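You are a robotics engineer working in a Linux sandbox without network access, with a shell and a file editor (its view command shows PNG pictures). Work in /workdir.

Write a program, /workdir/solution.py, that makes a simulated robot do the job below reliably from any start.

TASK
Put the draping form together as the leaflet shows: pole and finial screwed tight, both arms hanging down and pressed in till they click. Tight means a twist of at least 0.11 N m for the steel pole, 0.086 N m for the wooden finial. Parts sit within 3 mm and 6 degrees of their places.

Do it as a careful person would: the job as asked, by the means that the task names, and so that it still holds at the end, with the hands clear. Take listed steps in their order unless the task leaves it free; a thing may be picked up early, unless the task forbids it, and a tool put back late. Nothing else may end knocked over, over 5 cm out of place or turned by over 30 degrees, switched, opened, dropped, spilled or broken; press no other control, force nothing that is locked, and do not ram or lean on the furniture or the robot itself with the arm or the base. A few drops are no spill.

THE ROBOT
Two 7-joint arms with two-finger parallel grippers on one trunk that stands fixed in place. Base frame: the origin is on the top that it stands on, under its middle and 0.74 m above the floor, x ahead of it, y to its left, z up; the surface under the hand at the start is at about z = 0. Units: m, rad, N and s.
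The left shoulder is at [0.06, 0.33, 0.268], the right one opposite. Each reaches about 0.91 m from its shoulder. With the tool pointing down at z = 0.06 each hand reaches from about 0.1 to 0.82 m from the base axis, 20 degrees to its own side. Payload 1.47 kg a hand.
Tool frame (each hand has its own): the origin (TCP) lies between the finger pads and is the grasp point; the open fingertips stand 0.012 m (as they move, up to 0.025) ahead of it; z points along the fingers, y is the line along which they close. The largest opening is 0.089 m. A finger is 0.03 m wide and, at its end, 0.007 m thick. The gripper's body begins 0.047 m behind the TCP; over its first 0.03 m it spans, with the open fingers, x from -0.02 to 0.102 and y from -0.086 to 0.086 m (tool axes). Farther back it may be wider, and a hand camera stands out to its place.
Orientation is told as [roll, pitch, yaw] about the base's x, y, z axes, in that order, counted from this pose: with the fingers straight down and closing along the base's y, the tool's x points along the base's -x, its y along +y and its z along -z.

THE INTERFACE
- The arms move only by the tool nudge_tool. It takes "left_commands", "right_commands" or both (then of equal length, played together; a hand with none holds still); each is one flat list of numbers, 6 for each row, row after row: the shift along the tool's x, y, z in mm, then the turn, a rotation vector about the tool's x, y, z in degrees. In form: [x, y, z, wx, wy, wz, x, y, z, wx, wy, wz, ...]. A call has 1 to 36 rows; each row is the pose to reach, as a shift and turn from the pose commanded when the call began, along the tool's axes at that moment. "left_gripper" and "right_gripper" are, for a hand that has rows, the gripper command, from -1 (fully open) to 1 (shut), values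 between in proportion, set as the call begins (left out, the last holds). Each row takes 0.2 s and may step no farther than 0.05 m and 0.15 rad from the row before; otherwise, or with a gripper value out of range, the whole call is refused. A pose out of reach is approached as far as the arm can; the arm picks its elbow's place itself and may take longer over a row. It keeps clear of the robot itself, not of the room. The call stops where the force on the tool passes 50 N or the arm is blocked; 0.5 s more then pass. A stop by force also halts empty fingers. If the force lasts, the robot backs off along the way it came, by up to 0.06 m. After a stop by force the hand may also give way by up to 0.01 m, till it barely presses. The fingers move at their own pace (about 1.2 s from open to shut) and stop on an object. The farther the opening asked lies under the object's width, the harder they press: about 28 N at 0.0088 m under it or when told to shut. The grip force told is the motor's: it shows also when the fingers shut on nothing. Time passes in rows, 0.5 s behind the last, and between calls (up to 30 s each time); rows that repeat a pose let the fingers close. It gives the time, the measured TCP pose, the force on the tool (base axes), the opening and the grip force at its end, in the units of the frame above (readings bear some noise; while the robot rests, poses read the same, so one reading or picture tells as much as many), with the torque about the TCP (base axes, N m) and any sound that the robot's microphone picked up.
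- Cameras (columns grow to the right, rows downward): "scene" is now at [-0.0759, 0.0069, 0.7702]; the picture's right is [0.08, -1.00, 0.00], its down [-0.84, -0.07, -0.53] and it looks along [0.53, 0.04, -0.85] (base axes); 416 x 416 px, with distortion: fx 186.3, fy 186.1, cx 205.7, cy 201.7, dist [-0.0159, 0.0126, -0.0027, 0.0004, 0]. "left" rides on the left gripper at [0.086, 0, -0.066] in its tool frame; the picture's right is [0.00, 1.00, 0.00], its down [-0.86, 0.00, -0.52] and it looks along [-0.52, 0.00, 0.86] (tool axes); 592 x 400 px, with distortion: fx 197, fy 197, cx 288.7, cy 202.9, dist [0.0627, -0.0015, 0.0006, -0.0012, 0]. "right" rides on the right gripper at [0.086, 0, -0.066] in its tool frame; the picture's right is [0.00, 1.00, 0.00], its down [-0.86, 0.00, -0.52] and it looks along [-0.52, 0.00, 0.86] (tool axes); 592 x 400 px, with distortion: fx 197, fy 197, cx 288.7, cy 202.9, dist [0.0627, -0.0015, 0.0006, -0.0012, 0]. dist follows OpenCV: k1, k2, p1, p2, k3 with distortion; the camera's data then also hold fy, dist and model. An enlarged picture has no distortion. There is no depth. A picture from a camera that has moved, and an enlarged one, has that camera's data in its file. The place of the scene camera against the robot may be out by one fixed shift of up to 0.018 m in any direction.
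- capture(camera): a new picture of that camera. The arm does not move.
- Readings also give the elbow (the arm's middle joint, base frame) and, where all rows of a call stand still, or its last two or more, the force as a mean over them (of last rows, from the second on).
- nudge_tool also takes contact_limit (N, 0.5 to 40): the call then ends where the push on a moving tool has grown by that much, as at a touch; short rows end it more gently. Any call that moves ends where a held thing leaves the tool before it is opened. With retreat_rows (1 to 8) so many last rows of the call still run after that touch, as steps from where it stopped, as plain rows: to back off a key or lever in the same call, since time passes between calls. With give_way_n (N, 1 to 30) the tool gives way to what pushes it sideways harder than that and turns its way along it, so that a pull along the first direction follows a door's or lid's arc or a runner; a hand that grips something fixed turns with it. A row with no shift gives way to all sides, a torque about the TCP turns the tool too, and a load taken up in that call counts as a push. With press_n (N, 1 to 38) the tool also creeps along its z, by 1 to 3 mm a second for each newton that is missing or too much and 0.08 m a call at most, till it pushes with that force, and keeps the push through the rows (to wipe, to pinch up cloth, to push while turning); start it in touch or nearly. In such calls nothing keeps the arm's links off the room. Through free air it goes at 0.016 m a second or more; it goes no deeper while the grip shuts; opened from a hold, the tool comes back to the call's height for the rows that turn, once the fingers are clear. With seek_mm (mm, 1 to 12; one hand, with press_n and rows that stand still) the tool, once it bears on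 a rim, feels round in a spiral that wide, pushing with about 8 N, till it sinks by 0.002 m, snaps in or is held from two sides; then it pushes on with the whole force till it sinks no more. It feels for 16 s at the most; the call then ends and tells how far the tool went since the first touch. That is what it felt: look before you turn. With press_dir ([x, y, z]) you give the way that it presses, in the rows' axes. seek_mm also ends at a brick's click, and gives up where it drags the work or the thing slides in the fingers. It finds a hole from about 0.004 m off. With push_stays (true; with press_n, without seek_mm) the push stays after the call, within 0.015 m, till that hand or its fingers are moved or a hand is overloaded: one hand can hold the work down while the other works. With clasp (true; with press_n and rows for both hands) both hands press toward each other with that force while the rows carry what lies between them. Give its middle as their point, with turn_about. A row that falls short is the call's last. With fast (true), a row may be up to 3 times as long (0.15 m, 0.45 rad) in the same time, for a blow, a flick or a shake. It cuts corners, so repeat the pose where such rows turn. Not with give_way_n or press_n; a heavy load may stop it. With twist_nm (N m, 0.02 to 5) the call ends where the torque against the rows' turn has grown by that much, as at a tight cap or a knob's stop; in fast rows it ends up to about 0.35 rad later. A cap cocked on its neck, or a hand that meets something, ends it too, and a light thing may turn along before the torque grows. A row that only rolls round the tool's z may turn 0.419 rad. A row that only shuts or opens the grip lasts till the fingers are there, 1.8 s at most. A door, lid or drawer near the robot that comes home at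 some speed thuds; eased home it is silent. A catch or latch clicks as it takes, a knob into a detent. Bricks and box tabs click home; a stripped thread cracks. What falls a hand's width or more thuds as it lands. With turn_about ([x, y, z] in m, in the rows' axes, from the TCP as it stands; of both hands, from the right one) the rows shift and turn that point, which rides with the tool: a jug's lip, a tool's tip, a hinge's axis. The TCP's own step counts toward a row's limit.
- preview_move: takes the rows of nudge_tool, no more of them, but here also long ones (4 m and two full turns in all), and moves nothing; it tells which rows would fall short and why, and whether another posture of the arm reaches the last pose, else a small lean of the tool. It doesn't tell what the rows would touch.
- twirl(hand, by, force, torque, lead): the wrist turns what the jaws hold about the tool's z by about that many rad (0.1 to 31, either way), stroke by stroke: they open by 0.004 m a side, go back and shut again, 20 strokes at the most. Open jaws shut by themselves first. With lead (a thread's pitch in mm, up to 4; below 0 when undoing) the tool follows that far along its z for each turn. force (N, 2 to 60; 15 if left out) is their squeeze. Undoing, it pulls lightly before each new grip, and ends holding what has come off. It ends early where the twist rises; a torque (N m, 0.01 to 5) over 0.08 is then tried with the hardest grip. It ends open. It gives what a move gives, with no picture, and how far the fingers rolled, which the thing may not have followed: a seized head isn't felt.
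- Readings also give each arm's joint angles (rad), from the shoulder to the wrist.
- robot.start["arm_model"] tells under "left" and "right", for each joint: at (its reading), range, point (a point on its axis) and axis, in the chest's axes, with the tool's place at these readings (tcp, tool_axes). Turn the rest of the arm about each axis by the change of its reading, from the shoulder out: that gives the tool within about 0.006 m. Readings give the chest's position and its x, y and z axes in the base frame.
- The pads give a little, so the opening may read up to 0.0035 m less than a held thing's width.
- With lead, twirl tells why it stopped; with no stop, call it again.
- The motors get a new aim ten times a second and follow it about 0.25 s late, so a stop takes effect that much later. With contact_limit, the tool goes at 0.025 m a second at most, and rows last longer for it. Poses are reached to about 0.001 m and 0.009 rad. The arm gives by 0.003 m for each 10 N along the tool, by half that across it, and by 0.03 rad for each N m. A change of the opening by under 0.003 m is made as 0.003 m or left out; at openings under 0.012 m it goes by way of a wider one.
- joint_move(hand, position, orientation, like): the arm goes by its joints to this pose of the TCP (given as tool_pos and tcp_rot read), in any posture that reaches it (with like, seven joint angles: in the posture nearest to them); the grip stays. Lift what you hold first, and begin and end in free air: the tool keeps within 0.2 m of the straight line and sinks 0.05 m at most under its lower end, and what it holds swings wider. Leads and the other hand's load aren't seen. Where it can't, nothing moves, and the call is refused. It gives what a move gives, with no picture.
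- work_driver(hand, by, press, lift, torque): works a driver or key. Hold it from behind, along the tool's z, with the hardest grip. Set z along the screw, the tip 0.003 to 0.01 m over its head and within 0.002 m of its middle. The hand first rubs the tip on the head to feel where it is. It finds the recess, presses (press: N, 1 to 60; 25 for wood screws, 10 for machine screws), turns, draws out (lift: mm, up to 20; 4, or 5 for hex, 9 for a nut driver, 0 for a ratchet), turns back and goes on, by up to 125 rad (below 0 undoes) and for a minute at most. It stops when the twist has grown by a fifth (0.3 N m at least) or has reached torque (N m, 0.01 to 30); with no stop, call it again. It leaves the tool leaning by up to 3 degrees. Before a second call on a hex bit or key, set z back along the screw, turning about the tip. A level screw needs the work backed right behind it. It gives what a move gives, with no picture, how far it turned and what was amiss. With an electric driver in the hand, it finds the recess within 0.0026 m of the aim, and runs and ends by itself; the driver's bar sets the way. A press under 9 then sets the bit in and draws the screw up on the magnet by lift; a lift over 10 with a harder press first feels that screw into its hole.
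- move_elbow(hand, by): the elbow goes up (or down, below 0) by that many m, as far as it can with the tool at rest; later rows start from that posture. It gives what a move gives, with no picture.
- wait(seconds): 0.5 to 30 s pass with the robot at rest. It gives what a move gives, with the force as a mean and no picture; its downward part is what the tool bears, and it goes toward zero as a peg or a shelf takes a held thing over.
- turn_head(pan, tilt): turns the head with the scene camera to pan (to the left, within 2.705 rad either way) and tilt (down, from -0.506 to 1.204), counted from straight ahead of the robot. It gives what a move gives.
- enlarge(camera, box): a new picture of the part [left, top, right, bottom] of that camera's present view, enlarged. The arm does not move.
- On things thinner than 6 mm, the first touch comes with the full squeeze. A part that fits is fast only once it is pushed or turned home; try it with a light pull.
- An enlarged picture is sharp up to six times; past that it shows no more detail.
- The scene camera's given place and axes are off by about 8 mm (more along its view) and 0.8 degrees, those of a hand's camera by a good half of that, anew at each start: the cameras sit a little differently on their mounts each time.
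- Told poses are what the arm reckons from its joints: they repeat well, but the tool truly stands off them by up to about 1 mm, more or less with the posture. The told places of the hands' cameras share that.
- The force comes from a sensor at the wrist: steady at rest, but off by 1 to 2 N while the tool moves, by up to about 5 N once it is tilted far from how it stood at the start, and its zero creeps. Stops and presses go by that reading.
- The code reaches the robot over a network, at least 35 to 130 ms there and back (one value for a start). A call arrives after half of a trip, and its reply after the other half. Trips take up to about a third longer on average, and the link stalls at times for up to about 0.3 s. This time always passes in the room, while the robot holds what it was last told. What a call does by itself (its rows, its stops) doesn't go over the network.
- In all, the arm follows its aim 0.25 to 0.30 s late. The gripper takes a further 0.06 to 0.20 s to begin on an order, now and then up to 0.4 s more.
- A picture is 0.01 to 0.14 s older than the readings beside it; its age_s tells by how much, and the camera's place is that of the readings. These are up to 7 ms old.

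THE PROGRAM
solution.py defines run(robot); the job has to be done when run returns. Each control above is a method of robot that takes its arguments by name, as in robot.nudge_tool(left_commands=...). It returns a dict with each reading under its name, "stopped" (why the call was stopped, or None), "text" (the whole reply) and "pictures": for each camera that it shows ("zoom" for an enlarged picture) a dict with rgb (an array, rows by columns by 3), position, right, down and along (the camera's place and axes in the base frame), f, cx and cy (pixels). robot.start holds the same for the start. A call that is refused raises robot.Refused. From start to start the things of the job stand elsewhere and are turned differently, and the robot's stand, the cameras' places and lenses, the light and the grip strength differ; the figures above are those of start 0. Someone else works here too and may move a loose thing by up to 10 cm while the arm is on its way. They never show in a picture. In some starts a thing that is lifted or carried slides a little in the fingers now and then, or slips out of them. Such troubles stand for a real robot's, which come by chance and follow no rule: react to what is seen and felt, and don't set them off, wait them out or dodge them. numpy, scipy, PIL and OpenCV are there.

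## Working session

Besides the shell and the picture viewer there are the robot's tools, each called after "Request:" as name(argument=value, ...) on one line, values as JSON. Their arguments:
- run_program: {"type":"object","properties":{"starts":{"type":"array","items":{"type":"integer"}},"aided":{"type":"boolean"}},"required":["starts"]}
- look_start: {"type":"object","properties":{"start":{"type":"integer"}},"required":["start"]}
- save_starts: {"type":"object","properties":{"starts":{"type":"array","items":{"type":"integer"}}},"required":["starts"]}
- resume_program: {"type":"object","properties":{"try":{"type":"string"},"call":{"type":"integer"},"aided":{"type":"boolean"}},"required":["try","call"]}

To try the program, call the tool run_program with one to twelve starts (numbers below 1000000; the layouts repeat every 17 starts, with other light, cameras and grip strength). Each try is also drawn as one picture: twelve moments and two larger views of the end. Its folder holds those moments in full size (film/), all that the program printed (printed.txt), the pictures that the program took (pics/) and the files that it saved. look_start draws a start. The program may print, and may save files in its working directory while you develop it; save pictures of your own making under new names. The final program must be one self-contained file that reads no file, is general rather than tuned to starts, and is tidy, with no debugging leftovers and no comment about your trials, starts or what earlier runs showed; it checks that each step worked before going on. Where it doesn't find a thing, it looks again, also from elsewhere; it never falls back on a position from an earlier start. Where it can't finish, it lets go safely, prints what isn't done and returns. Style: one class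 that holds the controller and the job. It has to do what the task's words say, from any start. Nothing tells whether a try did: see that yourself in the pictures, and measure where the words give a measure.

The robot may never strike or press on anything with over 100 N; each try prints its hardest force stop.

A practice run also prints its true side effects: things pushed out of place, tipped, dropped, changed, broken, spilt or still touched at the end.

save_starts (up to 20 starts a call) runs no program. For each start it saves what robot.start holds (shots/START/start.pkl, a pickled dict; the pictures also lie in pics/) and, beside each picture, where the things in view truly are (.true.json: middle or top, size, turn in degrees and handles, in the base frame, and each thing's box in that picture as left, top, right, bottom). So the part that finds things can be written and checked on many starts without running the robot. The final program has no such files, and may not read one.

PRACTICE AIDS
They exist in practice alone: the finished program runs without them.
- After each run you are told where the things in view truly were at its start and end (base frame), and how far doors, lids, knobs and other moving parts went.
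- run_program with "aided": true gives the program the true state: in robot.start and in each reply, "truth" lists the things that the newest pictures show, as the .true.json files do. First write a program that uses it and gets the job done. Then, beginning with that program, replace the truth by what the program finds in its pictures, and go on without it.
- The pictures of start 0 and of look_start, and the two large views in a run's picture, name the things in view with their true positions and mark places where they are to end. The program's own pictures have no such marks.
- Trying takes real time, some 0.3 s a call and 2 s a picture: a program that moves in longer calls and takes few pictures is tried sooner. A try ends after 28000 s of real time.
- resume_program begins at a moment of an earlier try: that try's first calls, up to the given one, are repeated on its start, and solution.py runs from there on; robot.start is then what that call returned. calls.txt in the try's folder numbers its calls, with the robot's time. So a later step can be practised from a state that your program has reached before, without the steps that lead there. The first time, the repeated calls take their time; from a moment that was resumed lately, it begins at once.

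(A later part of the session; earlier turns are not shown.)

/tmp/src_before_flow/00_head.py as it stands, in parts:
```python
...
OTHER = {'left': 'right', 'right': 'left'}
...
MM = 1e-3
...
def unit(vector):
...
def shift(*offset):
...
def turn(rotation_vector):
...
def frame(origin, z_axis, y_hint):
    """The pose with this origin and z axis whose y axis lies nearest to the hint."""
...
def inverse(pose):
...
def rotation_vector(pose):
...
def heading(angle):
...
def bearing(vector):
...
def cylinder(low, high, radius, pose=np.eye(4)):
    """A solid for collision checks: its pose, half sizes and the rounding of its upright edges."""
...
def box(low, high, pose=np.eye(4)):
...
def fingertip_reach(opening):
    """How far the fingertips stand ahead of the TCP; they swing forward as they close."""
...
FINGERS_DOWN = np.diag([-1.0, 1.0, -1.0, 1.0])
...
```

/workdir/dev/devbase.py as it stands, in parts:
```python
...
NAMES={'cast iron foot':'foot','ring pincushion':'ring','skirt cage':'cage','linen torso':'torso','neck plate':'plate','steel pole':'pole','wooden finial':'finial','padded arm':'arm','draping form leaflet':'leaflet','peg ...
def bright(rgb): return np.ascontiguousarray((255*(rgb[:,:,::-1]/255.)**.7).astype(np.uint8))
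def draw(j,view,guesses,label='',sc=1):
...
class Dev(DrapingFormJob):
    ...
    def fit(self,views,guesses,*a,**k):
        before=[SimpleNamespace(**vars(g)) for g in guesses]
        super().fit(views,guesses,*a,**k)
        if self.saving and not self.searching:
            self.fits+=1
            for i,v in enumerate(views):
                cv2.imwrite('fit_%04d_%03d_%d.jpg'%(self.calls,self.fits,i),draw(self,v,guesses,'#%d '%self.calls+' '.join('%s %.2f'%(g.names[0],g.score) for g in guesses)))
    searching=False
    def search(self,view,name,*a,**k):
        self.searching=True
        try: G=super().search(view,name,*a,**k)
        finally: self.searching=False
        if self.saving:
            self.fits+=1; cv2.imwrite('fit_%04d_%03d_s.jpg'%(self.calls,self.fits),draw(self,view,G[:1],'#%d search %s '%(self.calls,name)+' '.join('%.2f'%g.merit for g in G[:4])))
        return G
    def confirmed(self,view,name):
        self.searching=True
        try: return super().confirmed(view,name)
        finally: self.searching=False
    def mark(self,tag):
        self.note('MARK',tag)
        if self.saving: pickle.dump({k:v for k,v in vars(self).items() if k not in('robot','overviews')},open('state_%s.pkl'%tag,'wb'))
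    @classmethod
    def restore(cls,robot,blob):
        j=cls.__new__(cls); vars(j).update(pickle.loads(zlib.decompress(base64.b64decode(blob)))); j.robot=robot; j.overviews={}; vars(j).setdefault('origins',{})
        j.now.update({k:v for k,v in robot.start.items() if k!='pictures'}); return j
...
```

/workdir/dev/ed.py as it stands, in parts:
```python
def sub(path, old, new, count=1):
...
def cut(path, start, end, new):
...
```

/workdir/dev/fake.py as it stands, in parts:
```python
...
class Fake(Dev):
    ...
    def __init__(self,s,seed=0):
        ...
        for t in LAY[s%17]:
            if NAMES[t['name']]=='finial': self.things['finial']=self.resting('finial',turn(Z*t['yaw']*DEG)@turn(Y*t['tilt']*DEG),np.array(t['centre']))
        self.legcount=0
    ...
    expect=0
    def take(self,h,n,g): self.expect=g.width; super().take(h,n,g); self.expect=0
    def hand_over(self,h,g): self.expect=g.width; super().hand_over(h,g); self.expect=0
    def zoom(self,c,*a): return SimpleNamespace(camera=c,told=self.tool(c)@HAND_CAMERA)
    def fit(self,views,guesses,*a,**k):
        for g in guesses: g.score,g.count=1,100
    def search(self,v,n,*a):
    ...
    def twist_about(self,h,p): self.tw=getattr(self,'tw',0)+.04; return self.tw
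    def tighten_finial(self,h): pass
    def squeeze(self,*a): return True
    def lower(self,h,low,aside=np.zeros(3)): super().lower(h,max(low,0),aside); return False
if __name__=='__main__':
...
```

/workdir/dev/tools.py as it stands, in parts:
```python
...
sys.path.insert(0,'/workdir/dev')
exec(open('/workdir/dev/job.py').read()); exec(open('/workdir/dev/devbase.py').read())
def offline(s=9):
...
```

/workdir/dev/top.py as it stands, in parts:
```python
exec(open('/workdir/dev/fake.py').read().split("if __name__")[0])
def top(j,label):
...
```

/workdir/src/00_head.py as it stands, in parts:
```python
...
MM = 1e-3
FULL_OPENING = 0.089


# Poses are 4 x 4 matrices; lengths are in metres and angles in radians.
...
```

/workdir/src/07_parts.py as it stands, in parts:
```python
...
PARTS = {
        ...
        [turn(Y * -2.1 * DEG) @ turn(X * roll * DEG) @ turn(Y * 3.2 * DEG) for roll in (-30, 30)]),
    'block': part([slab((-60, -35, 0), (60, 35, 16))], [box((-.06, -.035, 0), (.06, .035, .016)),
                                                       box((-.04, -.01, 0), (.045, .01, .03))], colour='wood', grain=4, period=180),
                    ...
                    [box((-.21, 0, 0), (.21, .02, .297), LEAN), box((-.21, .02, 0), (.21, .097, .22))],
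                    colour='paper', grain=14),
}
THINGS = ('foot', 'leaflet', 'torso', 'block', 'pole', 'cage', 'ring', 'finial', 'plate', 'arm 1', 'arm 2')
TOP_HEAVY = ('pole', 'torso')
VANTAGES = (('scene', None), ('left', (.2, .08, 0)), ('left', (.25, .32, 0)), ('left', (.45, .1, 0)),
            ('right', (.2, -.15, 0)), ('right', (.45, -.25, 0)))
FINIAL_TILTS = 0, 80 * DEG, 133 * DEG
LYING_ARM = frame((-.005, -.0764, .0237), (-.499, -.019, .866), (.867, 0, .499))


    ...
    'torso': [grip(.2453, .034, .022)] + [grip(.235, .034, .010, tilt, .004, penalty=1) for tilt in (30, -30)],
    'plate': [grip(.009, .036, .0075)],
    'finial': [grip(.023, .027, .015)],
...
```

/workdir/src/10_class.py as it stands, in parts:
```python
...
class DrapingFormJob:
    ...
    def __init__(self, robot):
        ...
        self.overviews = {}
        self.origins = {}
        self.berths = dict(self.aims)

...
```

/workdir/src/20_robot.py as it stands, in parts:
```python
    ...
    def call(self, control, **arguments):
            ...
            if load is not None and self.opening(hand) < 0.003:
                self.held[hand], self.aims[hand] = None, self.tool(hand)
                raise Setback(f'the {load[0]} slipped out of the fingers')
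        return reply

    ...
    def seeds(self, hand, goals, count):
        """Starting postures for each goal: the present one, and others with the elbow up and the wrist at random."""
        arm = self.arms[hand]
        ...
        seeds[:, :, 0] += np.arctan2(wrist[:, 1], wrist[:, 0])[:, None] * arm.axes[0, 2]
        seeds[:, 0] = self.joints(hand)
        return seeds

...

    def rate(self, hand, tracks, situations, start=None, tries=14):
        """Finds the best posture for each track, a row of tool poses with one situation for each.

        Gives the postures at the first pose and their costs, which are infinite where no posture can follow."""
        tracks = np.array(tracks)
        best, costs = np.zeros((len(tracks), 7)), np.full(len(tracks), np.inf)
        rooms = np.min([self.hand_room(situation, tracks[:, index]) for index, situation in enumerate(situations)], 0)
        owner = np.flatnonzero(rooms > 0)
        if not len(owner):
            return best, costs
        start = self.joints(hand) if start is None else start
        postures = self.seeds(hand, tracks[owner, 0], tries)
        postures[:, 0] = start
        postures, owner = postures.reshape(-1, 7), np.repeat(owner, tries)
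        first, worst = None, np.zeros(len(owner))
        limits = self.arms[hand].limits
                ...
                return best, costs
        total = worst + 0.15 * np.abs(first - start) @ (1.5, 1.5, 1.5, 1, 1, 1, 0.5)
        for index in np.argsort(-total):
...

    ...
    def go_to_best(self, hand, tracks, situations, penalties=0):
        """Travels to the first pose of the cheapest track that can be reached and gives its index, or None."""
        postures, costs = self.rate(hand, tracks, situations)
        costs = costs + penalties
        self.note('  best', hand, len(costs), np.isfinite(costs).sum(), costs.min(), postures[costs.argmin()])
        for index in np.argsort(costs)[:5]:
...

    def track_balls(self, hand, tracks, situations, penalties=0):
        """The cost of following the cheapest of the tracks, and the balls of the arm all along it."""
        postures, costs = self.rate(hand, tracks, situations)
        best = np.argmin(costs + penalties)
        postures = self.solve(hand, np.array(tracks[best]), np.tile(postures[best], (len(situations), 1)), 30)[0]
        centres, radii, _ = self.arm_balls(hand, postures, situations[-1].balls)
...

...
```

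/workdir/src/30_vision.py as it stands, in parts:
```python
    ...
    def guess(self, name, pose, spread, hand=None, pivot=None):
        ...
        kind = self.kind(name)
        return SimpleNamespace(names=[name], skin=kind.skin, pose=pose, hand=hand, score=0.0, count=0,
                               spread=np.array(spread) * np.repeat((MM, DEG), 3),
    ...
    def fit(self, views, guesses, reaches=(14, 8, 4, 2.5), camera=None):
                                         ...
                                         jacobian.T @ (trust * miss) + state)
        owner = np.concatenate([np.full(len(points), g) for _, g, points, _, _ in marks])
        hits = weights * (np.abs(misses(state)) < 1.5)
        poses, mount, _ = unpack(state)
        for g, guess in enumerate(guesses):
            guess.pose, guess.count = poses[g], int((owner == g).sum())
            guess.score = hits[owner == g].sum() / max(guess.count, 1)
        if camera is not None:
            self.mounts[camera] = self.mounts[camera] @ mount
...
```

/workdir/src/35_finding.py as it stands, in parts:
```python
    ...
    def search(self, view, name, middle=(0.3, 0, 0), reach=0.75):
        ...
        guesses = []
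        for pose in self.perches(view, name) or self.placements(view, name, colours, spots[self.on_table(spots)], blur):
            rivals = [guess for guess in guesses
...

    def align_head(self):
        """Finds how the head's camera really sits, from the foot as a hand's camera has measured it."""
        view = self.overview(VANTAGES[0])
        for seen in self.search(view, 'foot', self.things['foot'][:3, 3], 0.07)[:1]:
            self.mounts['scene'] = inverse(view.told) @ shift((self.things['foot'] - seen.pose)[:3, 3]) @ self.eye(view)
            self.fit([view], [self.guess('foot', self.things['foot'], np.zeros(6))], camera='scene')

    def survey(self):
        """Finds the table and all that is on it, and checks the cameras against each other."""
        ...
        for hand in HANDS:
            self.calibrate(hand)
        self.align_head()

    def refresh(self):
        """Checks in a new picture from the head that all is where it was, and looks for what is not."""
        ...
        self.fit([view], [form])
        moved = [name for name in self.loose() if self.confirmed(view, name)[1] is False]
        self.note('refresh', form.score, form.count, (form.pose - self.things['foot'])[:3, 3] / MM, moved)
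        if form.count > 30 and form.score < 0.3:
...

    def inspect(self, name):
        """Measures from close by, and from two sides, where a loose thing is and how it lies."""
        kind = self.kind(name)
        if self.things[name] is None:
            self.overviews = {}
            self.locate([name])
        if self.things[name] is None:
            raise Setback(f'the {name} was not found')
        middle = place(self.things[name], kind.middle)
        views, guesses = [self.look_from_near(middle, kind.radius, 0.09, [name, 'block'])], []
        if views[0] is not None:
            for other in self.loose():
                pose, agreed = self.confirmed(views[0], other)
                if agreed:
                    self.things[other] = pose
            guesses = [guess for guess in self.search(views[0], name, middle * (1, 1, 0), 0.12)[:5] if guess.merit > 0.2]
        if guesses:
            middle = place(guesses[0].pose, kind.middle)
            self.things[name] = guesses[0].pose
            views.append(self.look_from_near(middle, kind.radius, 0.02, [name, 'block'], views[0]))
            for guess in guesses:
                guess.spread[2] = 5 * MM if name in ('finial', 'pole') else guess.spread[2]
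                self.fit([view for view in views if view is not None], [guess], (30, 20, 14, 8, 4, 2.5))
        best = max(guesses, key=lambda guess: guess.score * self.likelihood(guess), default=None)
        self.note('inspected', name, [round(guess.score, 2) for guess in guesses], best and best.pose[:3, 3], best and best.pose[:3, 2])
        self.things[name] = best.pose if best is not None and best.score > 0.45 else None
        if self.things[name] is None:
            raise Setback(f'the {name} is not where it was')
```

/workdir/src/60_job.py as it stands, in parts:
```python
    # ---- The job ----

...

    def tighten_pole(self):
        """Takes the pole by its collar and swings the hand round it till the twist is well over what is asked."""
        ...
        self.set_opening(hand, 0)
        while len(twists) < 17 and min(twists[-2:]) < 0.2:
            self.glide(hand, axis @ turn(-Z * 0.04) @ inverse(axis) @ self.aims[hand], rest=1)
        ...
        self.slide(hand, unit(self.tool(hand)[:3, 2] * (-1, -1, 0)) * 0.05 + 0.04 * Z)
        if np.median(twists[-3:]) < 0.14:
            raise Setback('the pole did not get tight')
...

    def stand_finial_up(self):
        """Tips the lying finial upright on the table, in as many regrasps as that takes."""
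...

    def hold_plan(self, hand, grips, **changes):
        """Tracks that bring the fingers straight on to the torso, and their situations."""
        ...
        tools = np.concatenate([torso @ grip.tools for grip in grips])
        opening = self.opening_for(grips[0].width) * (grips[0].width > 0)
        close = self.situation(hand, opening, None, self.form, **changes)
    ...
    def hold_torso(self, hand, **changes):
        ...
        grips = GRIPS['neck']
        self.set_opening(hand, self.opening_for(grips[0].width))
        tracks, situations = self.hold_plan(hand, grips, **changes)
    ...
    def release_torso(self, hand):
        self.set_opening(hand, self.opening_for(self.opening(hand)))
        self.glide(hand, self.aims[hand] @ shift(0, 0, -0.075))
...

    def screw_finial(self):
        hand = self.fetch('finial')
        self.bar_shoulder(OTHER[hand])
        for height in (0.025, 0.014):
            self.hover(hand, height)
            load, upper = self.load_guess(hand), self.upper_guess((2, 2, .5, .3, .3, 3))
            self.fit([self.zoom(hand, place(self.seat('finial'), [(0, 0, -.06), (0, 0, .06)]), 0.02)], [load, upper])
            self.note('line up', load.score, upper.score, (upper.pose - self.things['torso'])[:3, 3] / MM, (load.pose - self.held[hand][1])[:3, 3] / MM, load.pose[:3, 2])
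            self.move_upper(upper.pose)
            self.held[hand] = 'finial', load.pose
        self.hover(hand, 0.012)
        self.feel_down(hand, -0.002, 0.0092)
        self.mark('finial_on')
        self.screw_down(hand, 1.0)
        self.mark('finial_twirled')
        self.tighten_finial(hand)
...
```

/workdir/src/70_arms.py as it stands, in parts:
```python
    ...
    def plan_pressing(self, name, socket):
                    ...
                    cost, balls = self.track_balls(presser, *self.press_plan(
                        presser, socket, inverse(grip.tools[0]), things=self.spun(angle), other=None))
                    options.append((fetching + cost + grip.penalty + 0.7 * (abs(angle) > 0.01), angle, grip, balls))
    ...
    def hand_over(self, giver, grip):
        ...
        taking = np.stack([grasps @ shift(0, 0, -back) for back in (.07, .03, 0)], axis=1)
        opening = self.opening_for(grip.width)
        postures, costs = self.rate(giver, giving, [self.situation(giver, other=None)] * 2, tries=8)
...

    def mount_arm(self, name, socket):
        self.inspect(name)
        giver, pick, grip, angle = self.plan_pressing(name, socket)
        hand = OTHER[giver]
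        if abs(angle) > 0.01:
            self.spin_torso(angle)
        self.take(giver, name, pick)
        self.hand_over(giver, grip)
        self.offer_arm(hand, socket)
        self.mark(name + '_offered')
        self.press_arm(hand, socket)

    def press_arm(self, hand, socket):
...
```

View /workdir/dev/a.png

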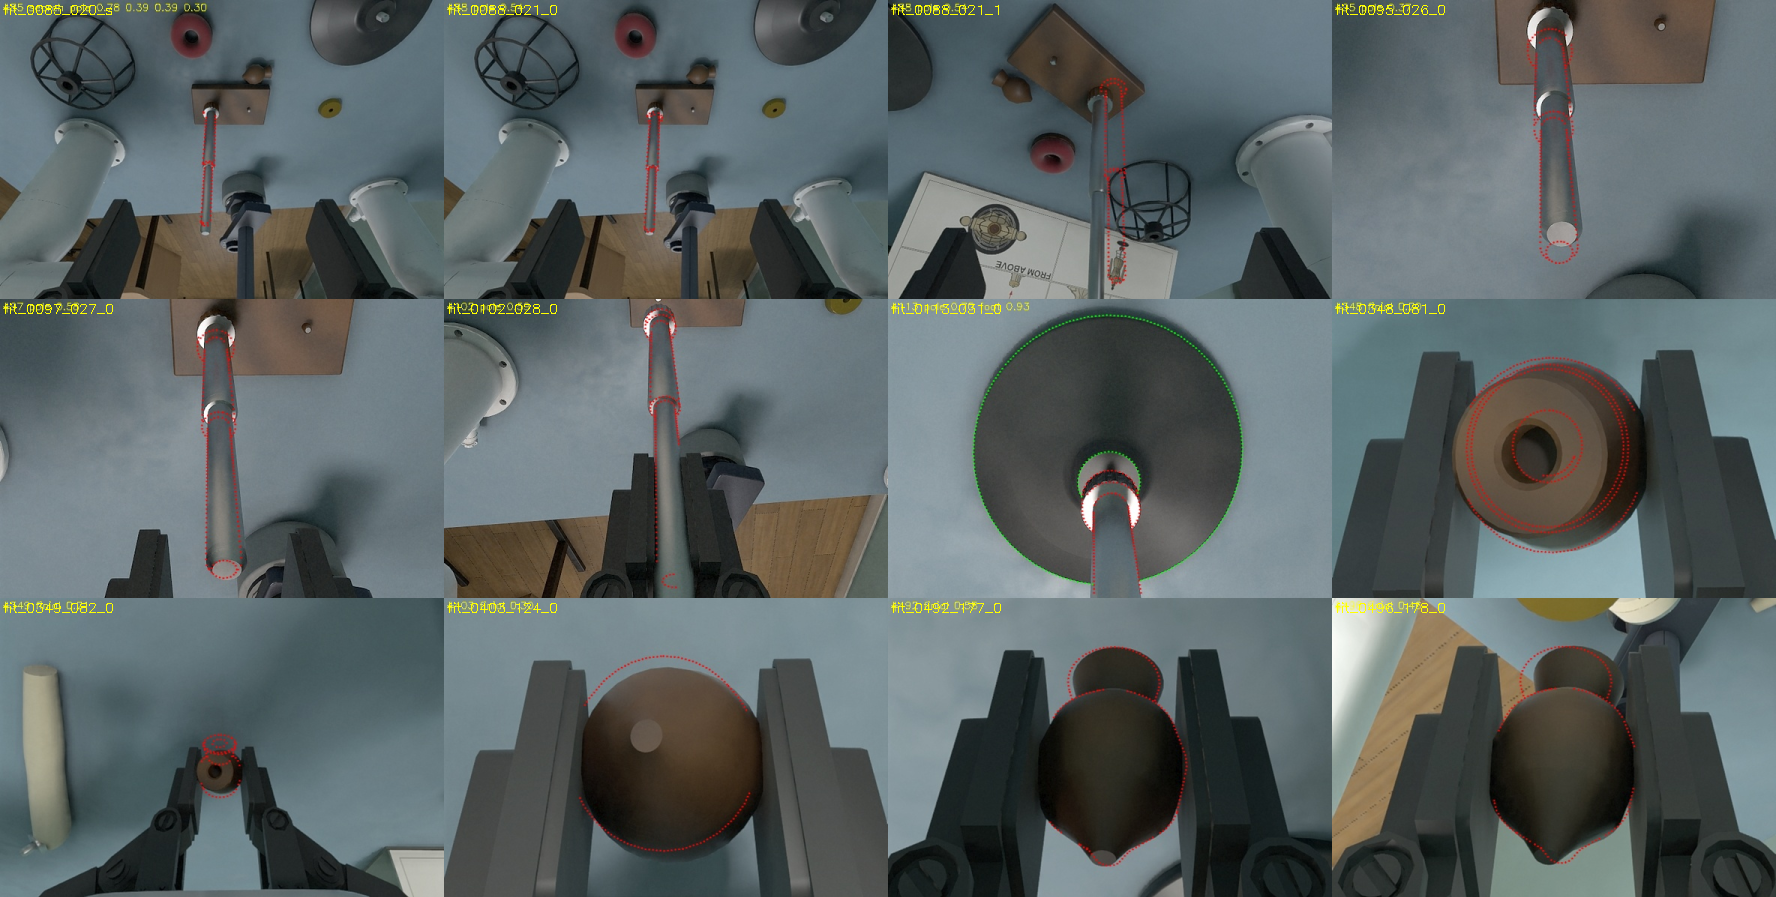

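```bash
cd /workdir; cat dev/top.py | head -30; cat > dev/t19.py <<'E'
exec(open('/workdir/dev/fake.py').read().split("if __name__")[0])
ims=[]
for s in range(17):
    j=Fake(s); c=place(j.things['finial'],(0,0,.02)); k=1200; im=np.full((300,300,3),255,np.uint8)
    P=lambda p:(np.array([150,150])-(p[...,[1,0]]-c[[1,0]])*k).astype(np.int32)
    for n,T in j.things.items():
        col={'finial':(0,0,200),'plate':(0,200,200),'block':(30,80,130),'foot':(70,70,70)}.get(n,(170,170,170))
        for t in P(place(T,j.kind(n).skin.triangles)): cv2.fillConvexPoly(im,t,col)
    cv2.circle(im,tuple(P(np.zeros(3))),int(.055*k),(200,0,0),1); cv2.circle(im,tuple(P(np.array([.04,0,0]))),int(.03*k),(200,0,0),1)
    for h in HANDS: cv2.circle(im,tuple(P(j.arms[h].points[0])),int(.064*k),(200,0,0),1)
    cv2.putText(im,'%d tilt %.0f'%(s,angle_between(j.things['finial'][:3,2],Z)/DEG),(5,15),0,.5,(0,0,0),1); im[:,-1]=0; im[-1]=0; ims.append(im)
sheet(ims,6)
E
python3 dev/t19.py
```

```text
exec(open('/workdir/dev/fake.py').read().split("if __name__")[0])
def top(j,label):
    im=np.full((400,560,3),255,np.uint8); P=lambda p:np.c_[280-p[:,1]*450,360-p[:,0]*450].astype(np.int32)
    C=np.array([(-1,-1),(1,-1),(1,1),(-1,1)])*TABLE_SIZE/2
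    cv2.polylines(im,[P(place(j.table,np.c_[C,np.zeros(4)]))],True,(200,150,100))
    for p,r in (((0,0,0),.055),((.06,.33,0),.064),((.06,-.33,0),.064)): cv2.circle(im,tuple(P(np.array([p]))[0]),int(r*450),(150,150,150),-1)
    col=dict(foot=(60,60,60),ring=(0,0,220),plate=(0,200,230),finial=(0,120,0),torso=(120,180,200),arm=(120,180,200),cage=(200,200,200),block=(50,90,140),pole=(0,0,0),leaflet=(220,220,220))
    for n in THINGS:
        if j.things.get(n) is not None: cv2.fillConvexPoly(im,cv2.convexHull(P(place(j.things[n],j.kind(n).points))),col[n.split()[0]])
    cv2.putText(im,label,(5,25),0,.8,(0,0,255),2); return im
if __name__=='__main__': sheet([top(Fake(s),str(s)) for s in range(17)],5,sc=.7)
```

View /workdir/dev/a.png

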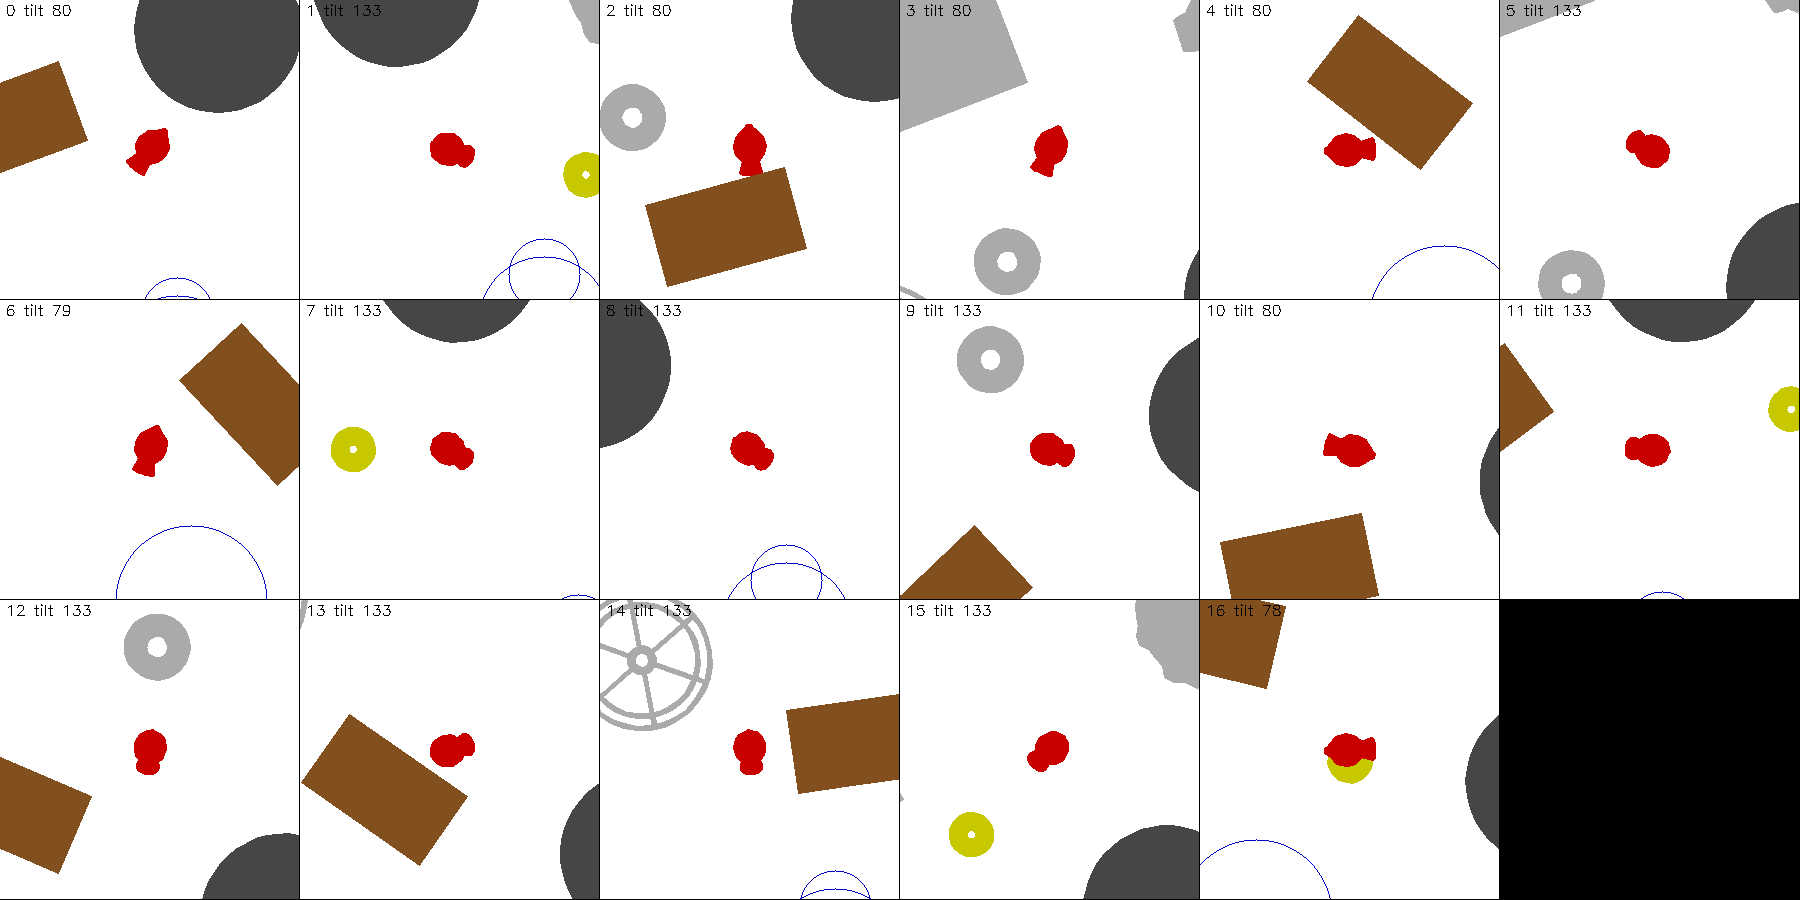

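```bash
cd /workdir; A=runs/026_start53; ls $A/fit_01[2-4]*_s.jpg | tr '\n' ' '; python3 - <<'E'
import cv2,glob,numpy as np
F=sorted(glob.glob('/workdir/runs/026_start53/fit_01[2-4]*_s.jpg'))[:7]
ims=[cv2.imread(f) for f in F]; print([i.shape for i in ims])
M=np.zeros((1200,592*3,3),np.uint8); a=ims[0]; s=min(1,1184/a.shape[1],800/a.shape[0]); a=cv2.resize(a,None,fx=s,fy=s); M[:a.shape[0],:a.shape[1]]=a
for (r,c),i in zip([(0,2),(1,2),(2,0),(2,1),(2,2)],ims[1:]): M[r*400:r*400+400,c*592:c*592+592]=i
cv2.imwrite('/workdir/dev/a.png',M)
E
```

```text
runs/026_start53/fit_0131_033_s.jpg runs/026_start53/fit_0134_034_s.jpg runs/026_start53/fit_0137_035_s.jpg runs/026_start53/fit_0140_036_s.jpg runs/026_start53/fit_0144_037_s.jpg runs/026_start53/fit_0147_038_s.jpg [(495, 1245, 3), (399, 592, 3), (399, 592, 3), (399, 592, 3), (399, 592, 3), (399, 592, 3)]Traceback (most recent call last):
  File "<stdin>", line 5, in <module>
ValueError: could not broadcast input array from shape (399,592,3) into shape (400,592,3)
```

View /workdir/dev/a.png

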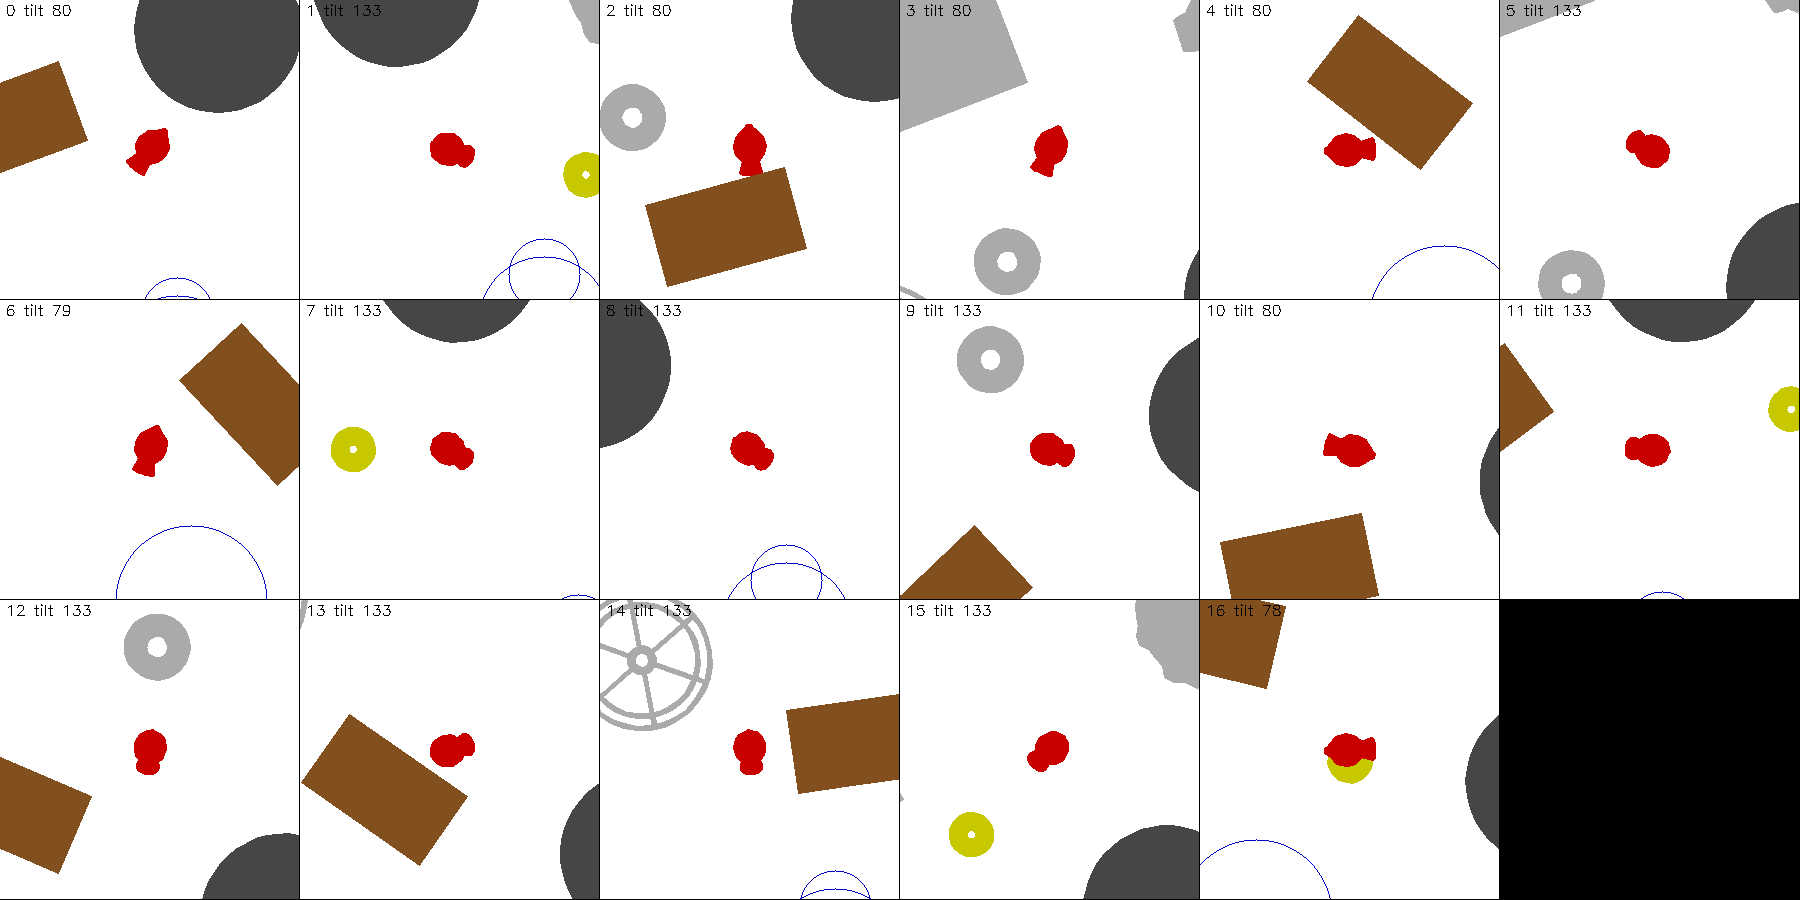

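```bash
cd /workdir; python3 - <<'E'
import cv2,glob,numpy as np
F=sorted(glob.glob('/workdir/runs/026_start53/fit_01[2-4]*_s.jpg'))[:7]
ims=[cv2.imread(f) for f in F]
M=np.zeros((895,592*3,3),np.uint8); a=ims[0]; M[:a.shape[0],:a.shape[1]]=a
for c,i in enumerate(ims[1:4]): M[495:495+399,c*592:c*592+592]=i
cv2.imwrite('/workdir/dev/a.png',M)
E
```

```text
(no output)
```

View /workdir/dev/a.png

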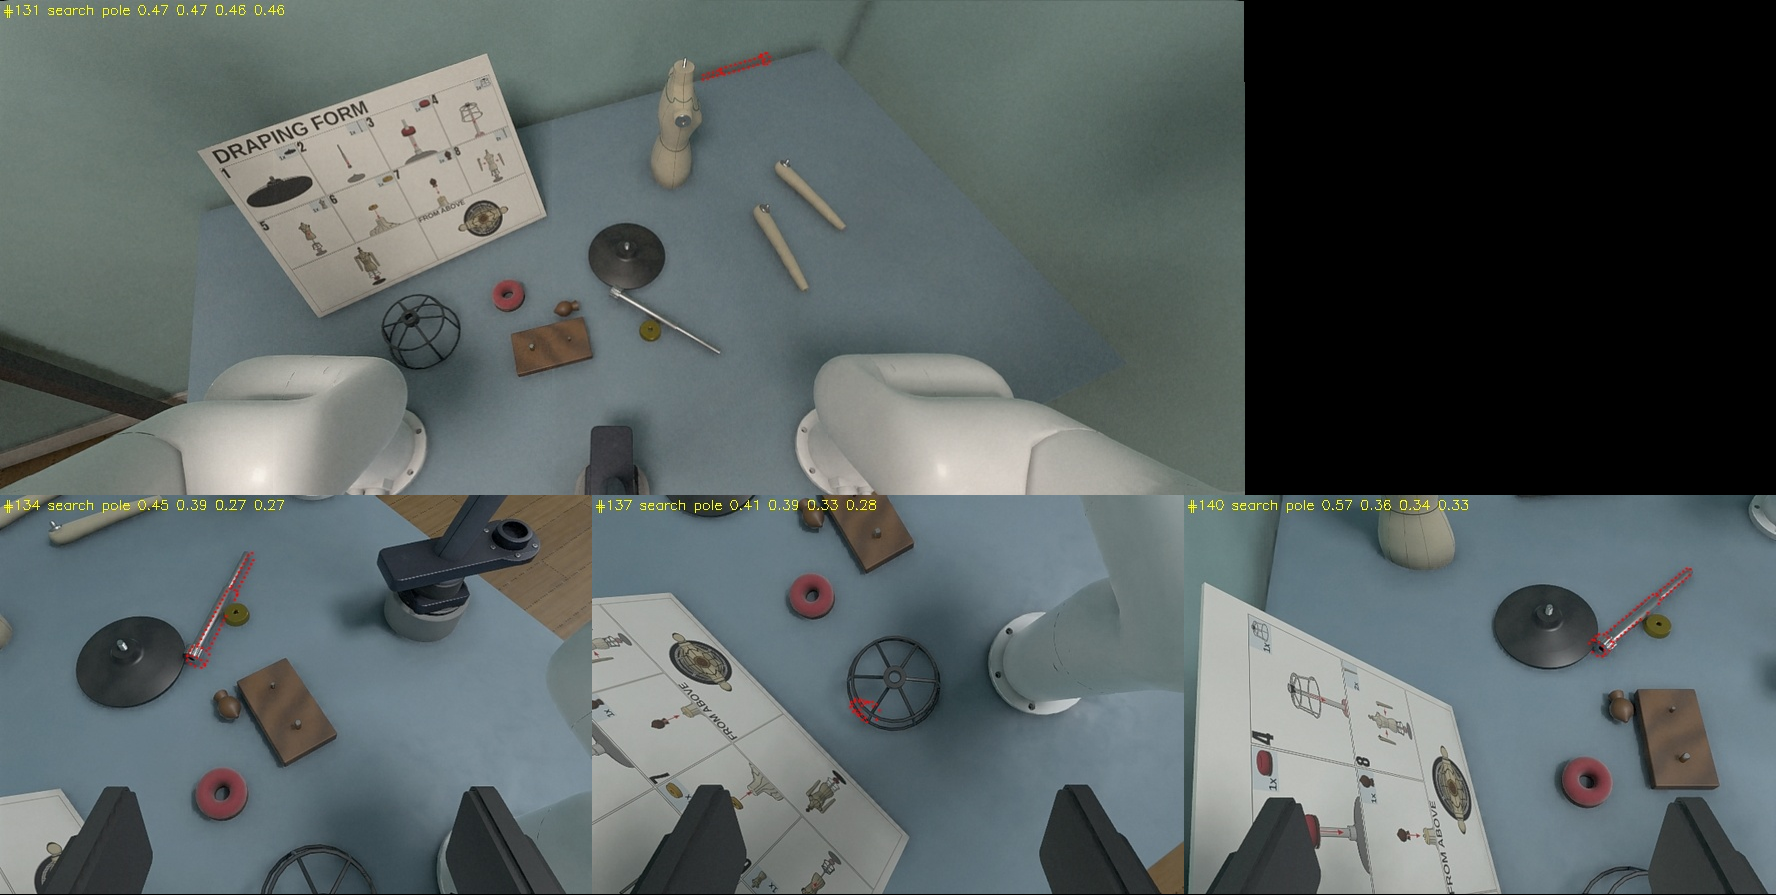

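```bash
cd /workdir; cp -r src /tmp/src_026; python3 - <<'E'
exec(open('/workdir/dev/ed.py').read())
# ---- parts
sub('00_head.py',"FULL_OPENING = 0.089\n","FULL_OPENING = 0.089\nPLAY = 0.012\n")
sub('07_parts.py',"[box((-.06, -.035, 0), (.06, .035, .016)),","[box((-.06, -.035, 0), (.06, .035, .0145)),")
sub('07_parts.py',"""                    colour='paper', grain=14),
""","""                    colour='paper', grain=14),
    'outline': SimpleNamespace(solids=[cylinder(0, .39, .072), cylinder(0, .47, .02)]),
""")
sub('07_parts.py',"TOP_HEAVY =","ORDER = ('pole', 'ring', 'cage', 'torso', 'plate', 'finial', 'arm 1', 'arm 2')\nTOP_HEAVY =")
sub('07_parts.py',"FINIAL_TILTS = 0, 80 * DEG, 133 * DEG\n","""
# Where a part that lies on its side is held to tip it up: height along its axis, width, and depth behind the fingertips.
TIPPING = {'finial': (.023, .027, .006), 'pole': (.08, .015, .005)}
""")
sub('07_parts.py',"'plate': [grip(.009, .036, .0075)],","'plate': [grip(.009, .036, .0075)] + [grip(.0045, .036, .001, tilt, .011, penalty=4) for tilt in (25, -25, 40, -40)],")
# ---- robot
sub('10_class.py',"        self.origins = {}\n","        self.hints = {hand: self.joints(hand) for hand in HANDS}\n        self.pressing = None\n")
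sub('20_robot.py',"""                self.held[hand], self.aims[hand] = None, self.tool(hand)
""","""                self.held[hand], self.aims[hand] = None, self.tool(hand)
                self.things[load[0]] = self.fallen(load[0], self.tool(hand) @ load[1])
""")
sub('20_robot.py',"""        seeds[:, 0] = self.joints(hand)
""","""        seeds[:, 0], seeds[:, 1] = self.joints(hand), self.hints[hand]
""")
sub('20_robot.py','"""Starting postures for each goal: the present one, and others with the elbow up and the wrist at random."""','"""Starting postures for each goal: the present one, the last one planned, and random ones with the elbow up."""')
sub('20_robot.py',"def rate(self, hand, tracks, situations, start=None, tries=14):","def rate(self, hand, tracks, situations, tries=14):")
sub('20_robot.py',"""        start = self.joints(hand) if start is None else start
        postures = self.seeds(hand, tracks[owner, 0], tries)
        postures[:, 0] = start
        postures, owner = postures.reshape(-1, 7), np.repeat(owner, tries)
""","""        tries = max(tries, 3 * tries // len(owner))
        postures, owner = self.seeds(hand, tracks[owner, 0], tries).reshape(-1, 7), np.repeat(owner, tries)
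""")
sub('20_robot.py',"np.abs(first - start) @","np.abs(first - self.joints(hand)) @")
sub('20_robot.py',"""        postures, costs = self.rate(hand, tracks, situations)
        costs = costs + penalties
""","""        postures, costs = self.rate(hand, tracks, situations, 14 if len(tracks) > 60 else 28)
        costs = costs + penalties
""")
sub('20_robot.py',"""    def track_balls(self, hand, tracks, situations, penalties=0):
        \"\"\"The cost of following the cheapest of the tracks, and the balls of the arm all along it.\"\"\"
        postures, costs = self.rate(hand, tracks, situations)
        best = np.argmin(costs + penalties)
""","""    def track_balls(self, hand, tracks, situations, penalties=0, tries=28):
        \"\"\"The cost of following the cheapest of the tracks, and the balls of the arm all along it.\"\"\"
        postures, costs = self.rate(hand, tracks, situations, tries)
        best = np.argmin(costs + penalties)
        if np.isfinite(costs[best]):
            self.hints[hand] = postures[best]
""")
# ---- vision
sub('30_vision.py',"""        Each guess gets its new pose and, as its score, the share of its outline that has an edge under it.\"\"\"""","""        Each guess gets its new pose and, as its score, the share of its outline that has an edge under it;
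        worst is that share in the picture that agrees least.\"\"\"""")
sub('30_vision.py',"hand=hand, score=0.0, count=0,","hand=hand, score=0.0, worst=0.0, count=0,")
sub('30_vision.py',"""        owner = np.concatenate([np.full(len(points), g) for _, g, points, _, _ in marks])
        hits = weights * (np.abs(misses(state)) < 1.5)
        poses, mount, _ = unpack(state)
        for g, guess in enumerate(guesses):
            guess.pose, guess.count = poses[g], int((owner == g).sum())
            guess.score = hits[owner == g].sum() / max(guess.count, 1)
""","""        hits = np.split(weights * (np.abs(misses(state)) < 1.5), np.cumsum([len(mark[2]) for mark in marks])[:-1])
        poses, mount, _ = unpack(state)
        for g, guess in enumerate(guesses):
            own = [part for part, mark in zip(hits, marks) if mark[1] == g]
            guess.pose, guess.count = poses[g], sum(map(len, own))
            guess.score = sum(map(np.sum, own)) / max(guess.count, 1)
            guess.worst = min([part.mean() for part in own if len(part) > 20], default=guess.score)
""")
# ---- finding
sub('35_finding.py',"spots[self.on_table(spots)], blur)","spots[self.on_table(spots, 0.04)], blur)")
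cut('35_finding.py',"    def align_head(self):","    def survey(self):",'''    def align_head(self):
        """Finds how the head's camera really sits, from the foot as a hand's camera has measured it."""
        view = self.overview(VANTAGES[0])
        for seen in self.search(view, 'foot', self.things['foot'][:3, 3], 0.07)[:1]:
            self.mounts['scene'] = inverse(view.told) @ shift((self.things['foot'] - seen.pose)[:3, 3]) @ self.eye(view)
            self.fit([view], [self.guess('foot', self.things['foot'], np.zeros(6))], camera='scene')

''')
sub('35_finding.py',"""            self.calibrate(hand)
        self.align_head()
""","""            self.calibrate(hand)
        self.align_head()
        self.locate(THINGS[1:])
""")
sub('35_finding.py',"""        moved = [name for name in self.loose() if self.confirmed(view, name)[1] is False]
""","""        moved = [name for name in THINGS if name not in self.form and self.holder(name) is None
                 and (self.things[name] is None or self.confirmed(view, name)[1] is False)]
""")
cut('35_finding.py',"    def inspect(self, name):",None,'''    def inspect(self, name):
        """Measures from close by, and from two sides, where a loose thing is and how it lies."""
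        kind, views, guesses = self.kind(name), [], []
        if self.things[name] is None:
            raise Setback(f'the {name} was not found')
        for reach in (0.12, 0.04):
            middle = place(self.things[name], kind.middle)
            view = self.look_from_near(middle, kind.radius, 0.8 * reach - 0.01, [name, 'block'], *views)
            if view is None:
                break
            if not views:
                self.update_neighbours(view, name)
            views.append(view)
            guesses += [guess for guess in self.search(view, name, middle * (1, 1, 0), reach)[:4] if guess.merit > 0.2]
            if not guesses:
                break
            self.things[name] = guesses[0].pose
        for guess in guesses:
            guess.spread[2] = 5 * MM if name in ('finial', 'pole') else guess.spread[2]
            self.fit(views, [guess], (30, 20, 14, 8, 4, 2.5))
        best = max(guesses, key=lambda guess: (guess.score + guess.worst) * self.likelihood(guess), default=None)
        self.note('inspected', name, np.array([guess.score for guess in guesses] + [0]), best and best.worst, best and best.pose[:3, 3], best and best.pose[:3, 2])
        self.things[name] = best.pose if best is not None and best.worst > 0.4 else None
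        if self.things[name] is None:
            raise Setback(f'the {name} is not where it was')

    def update_neighbours(self, view, name):
        """Takes from a close picture of one thing what it shows of the others."""
        for other in self.loose():
            pose, agreed = self.confirmed(view, other)
            if agreed and other != name:
                self.things[other] = pose
            elif (name, other) == ('pole', 'block'):
                for guess in self.search(view, other, pose[:3, 3], 0.12)[:1]:
                    self.things[other] = guess.pose if guess.merit > 0.5 else self.things[other]
''')
E
cat > src/40_handling.py <<'E'

    # ---- Taking and setting down ----

    def holder(self, name):
        return next((hand for hand in HANDS if self.held[hand] and self.held[hand][0] == name), None)

    def park(self, hand, avoid=None):
        """Takes a hand up to its own side, clear of any balls to avoid; a load is kept as level as it is."""
        spots = np.array([(.2, .56, .5), (.27, .5, .5), (.33, .42, .52), (.3, .33, .56), (.05, .64, .5), (-.12, .6, .5)])
        spots[:, 1] *= np.sign(self.arms[hand].points[0, 1])
        situation = self.situation(hand)
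        if avoid is not None:
            situation.other = np.vstack([situation.other[0], avoid[0]]), np.r_[situation.other[1], avoid[1] + 0.01]
        if (np.linalg.norm(self.tool(hand)[:3, 3] - spots, axis=1).min() > 0.01
                or self.room(situation, self.joints(hand)[None])[0] < -0.005):
            attitude = shift(-self.tool(hand)[:3, 3]) @ self.tool(hand) if self.held[hand] else FINGERS_DOWN
            tracks = [[shift(spot) @ turn(Z * angle) @ attitude] for spot in spots for angle in AROUND[::3]]
            if self.go_to_best(hand, tracks, [situation], np.repeat(np.arange(len(spots)), 8)) is None and avoid is not None:
                self.park(hand)

    def descents(self, hand, tools, top, touching, **changes):
        """Tracks that come straight down to these tool poses from a height, and their situations."""
        heights = np.linspace(top, 0, int(top / 0.05) + 2)
        close = self.situation(hand, touching=(*touching, 'table'), **changes)
        return (np.array([[shift(0, 0, height) @ tool for height in heights] for tool in tools]),
                [self.situation(hand, **changes)] + [close] * (len(heights) - 1))

    def pick_plan(self, hand, name, grip, **changes):
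        return self.descents(hand, self.things[name] @ grip.tools, 0.075, [name], opening=grip.width + PLAY, load=None, **changes)

    def pick_options(self, name, grips, **changes):
        """The hands and grips that can take a thing, each with its cost, the cheapest first."""
        options = [(grip.penalty + self.rate(hand, *self.pick_plan(hand, name, grip, other=None, **changes))[1].min(), hand, grip)
                   for hand in HANDS for grip in grips]
        return sorted((option for option in options if np.isfinite(option[0])), key=lambda option: option[0])

    def seat(self, name):
        """Where a part of the stack belongs."""
        base, height, _ = SEATS[name]
        return self.things[base] @ shift(0, 0, height)

    def seat_plan(self, hand, name, hold, turns=AROUND, **changes):
        """Tracks that lower a part, held at the pose hold in the tool frame, onto its seat."""
        tools = [self.seat(name) @ turn(Z * angle) @ inverse(hold) for angle in turns]
        top = SEATS[name][2] + (0.09 if name == 'cage' else 0.035)
        return self.descents(hand, tools, top, self.form, load=(name, hold), things={name: None}, **changes)

    def choose_grip(self, name, grips, onward):
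        """The hand and the grip that can best take a thing and go on by the plan that onward makes for them, or None."""
        best, choice = np.inf, None
        for cost, hand, grip in self.pick_options(name, grips)[:12]:
            if cost < best - 0.5:
                cost += self.rate(hand, *onward(hand, inverse(grip.tools[0]), opening=grip.width + PLAY, other=None))[1].min()
                self.note('  option', name, hand, cost)
                if cost < best:
                    best, choice = cost, (hand, grip)
        return choice

    def grasp(self, hand, name, grip):
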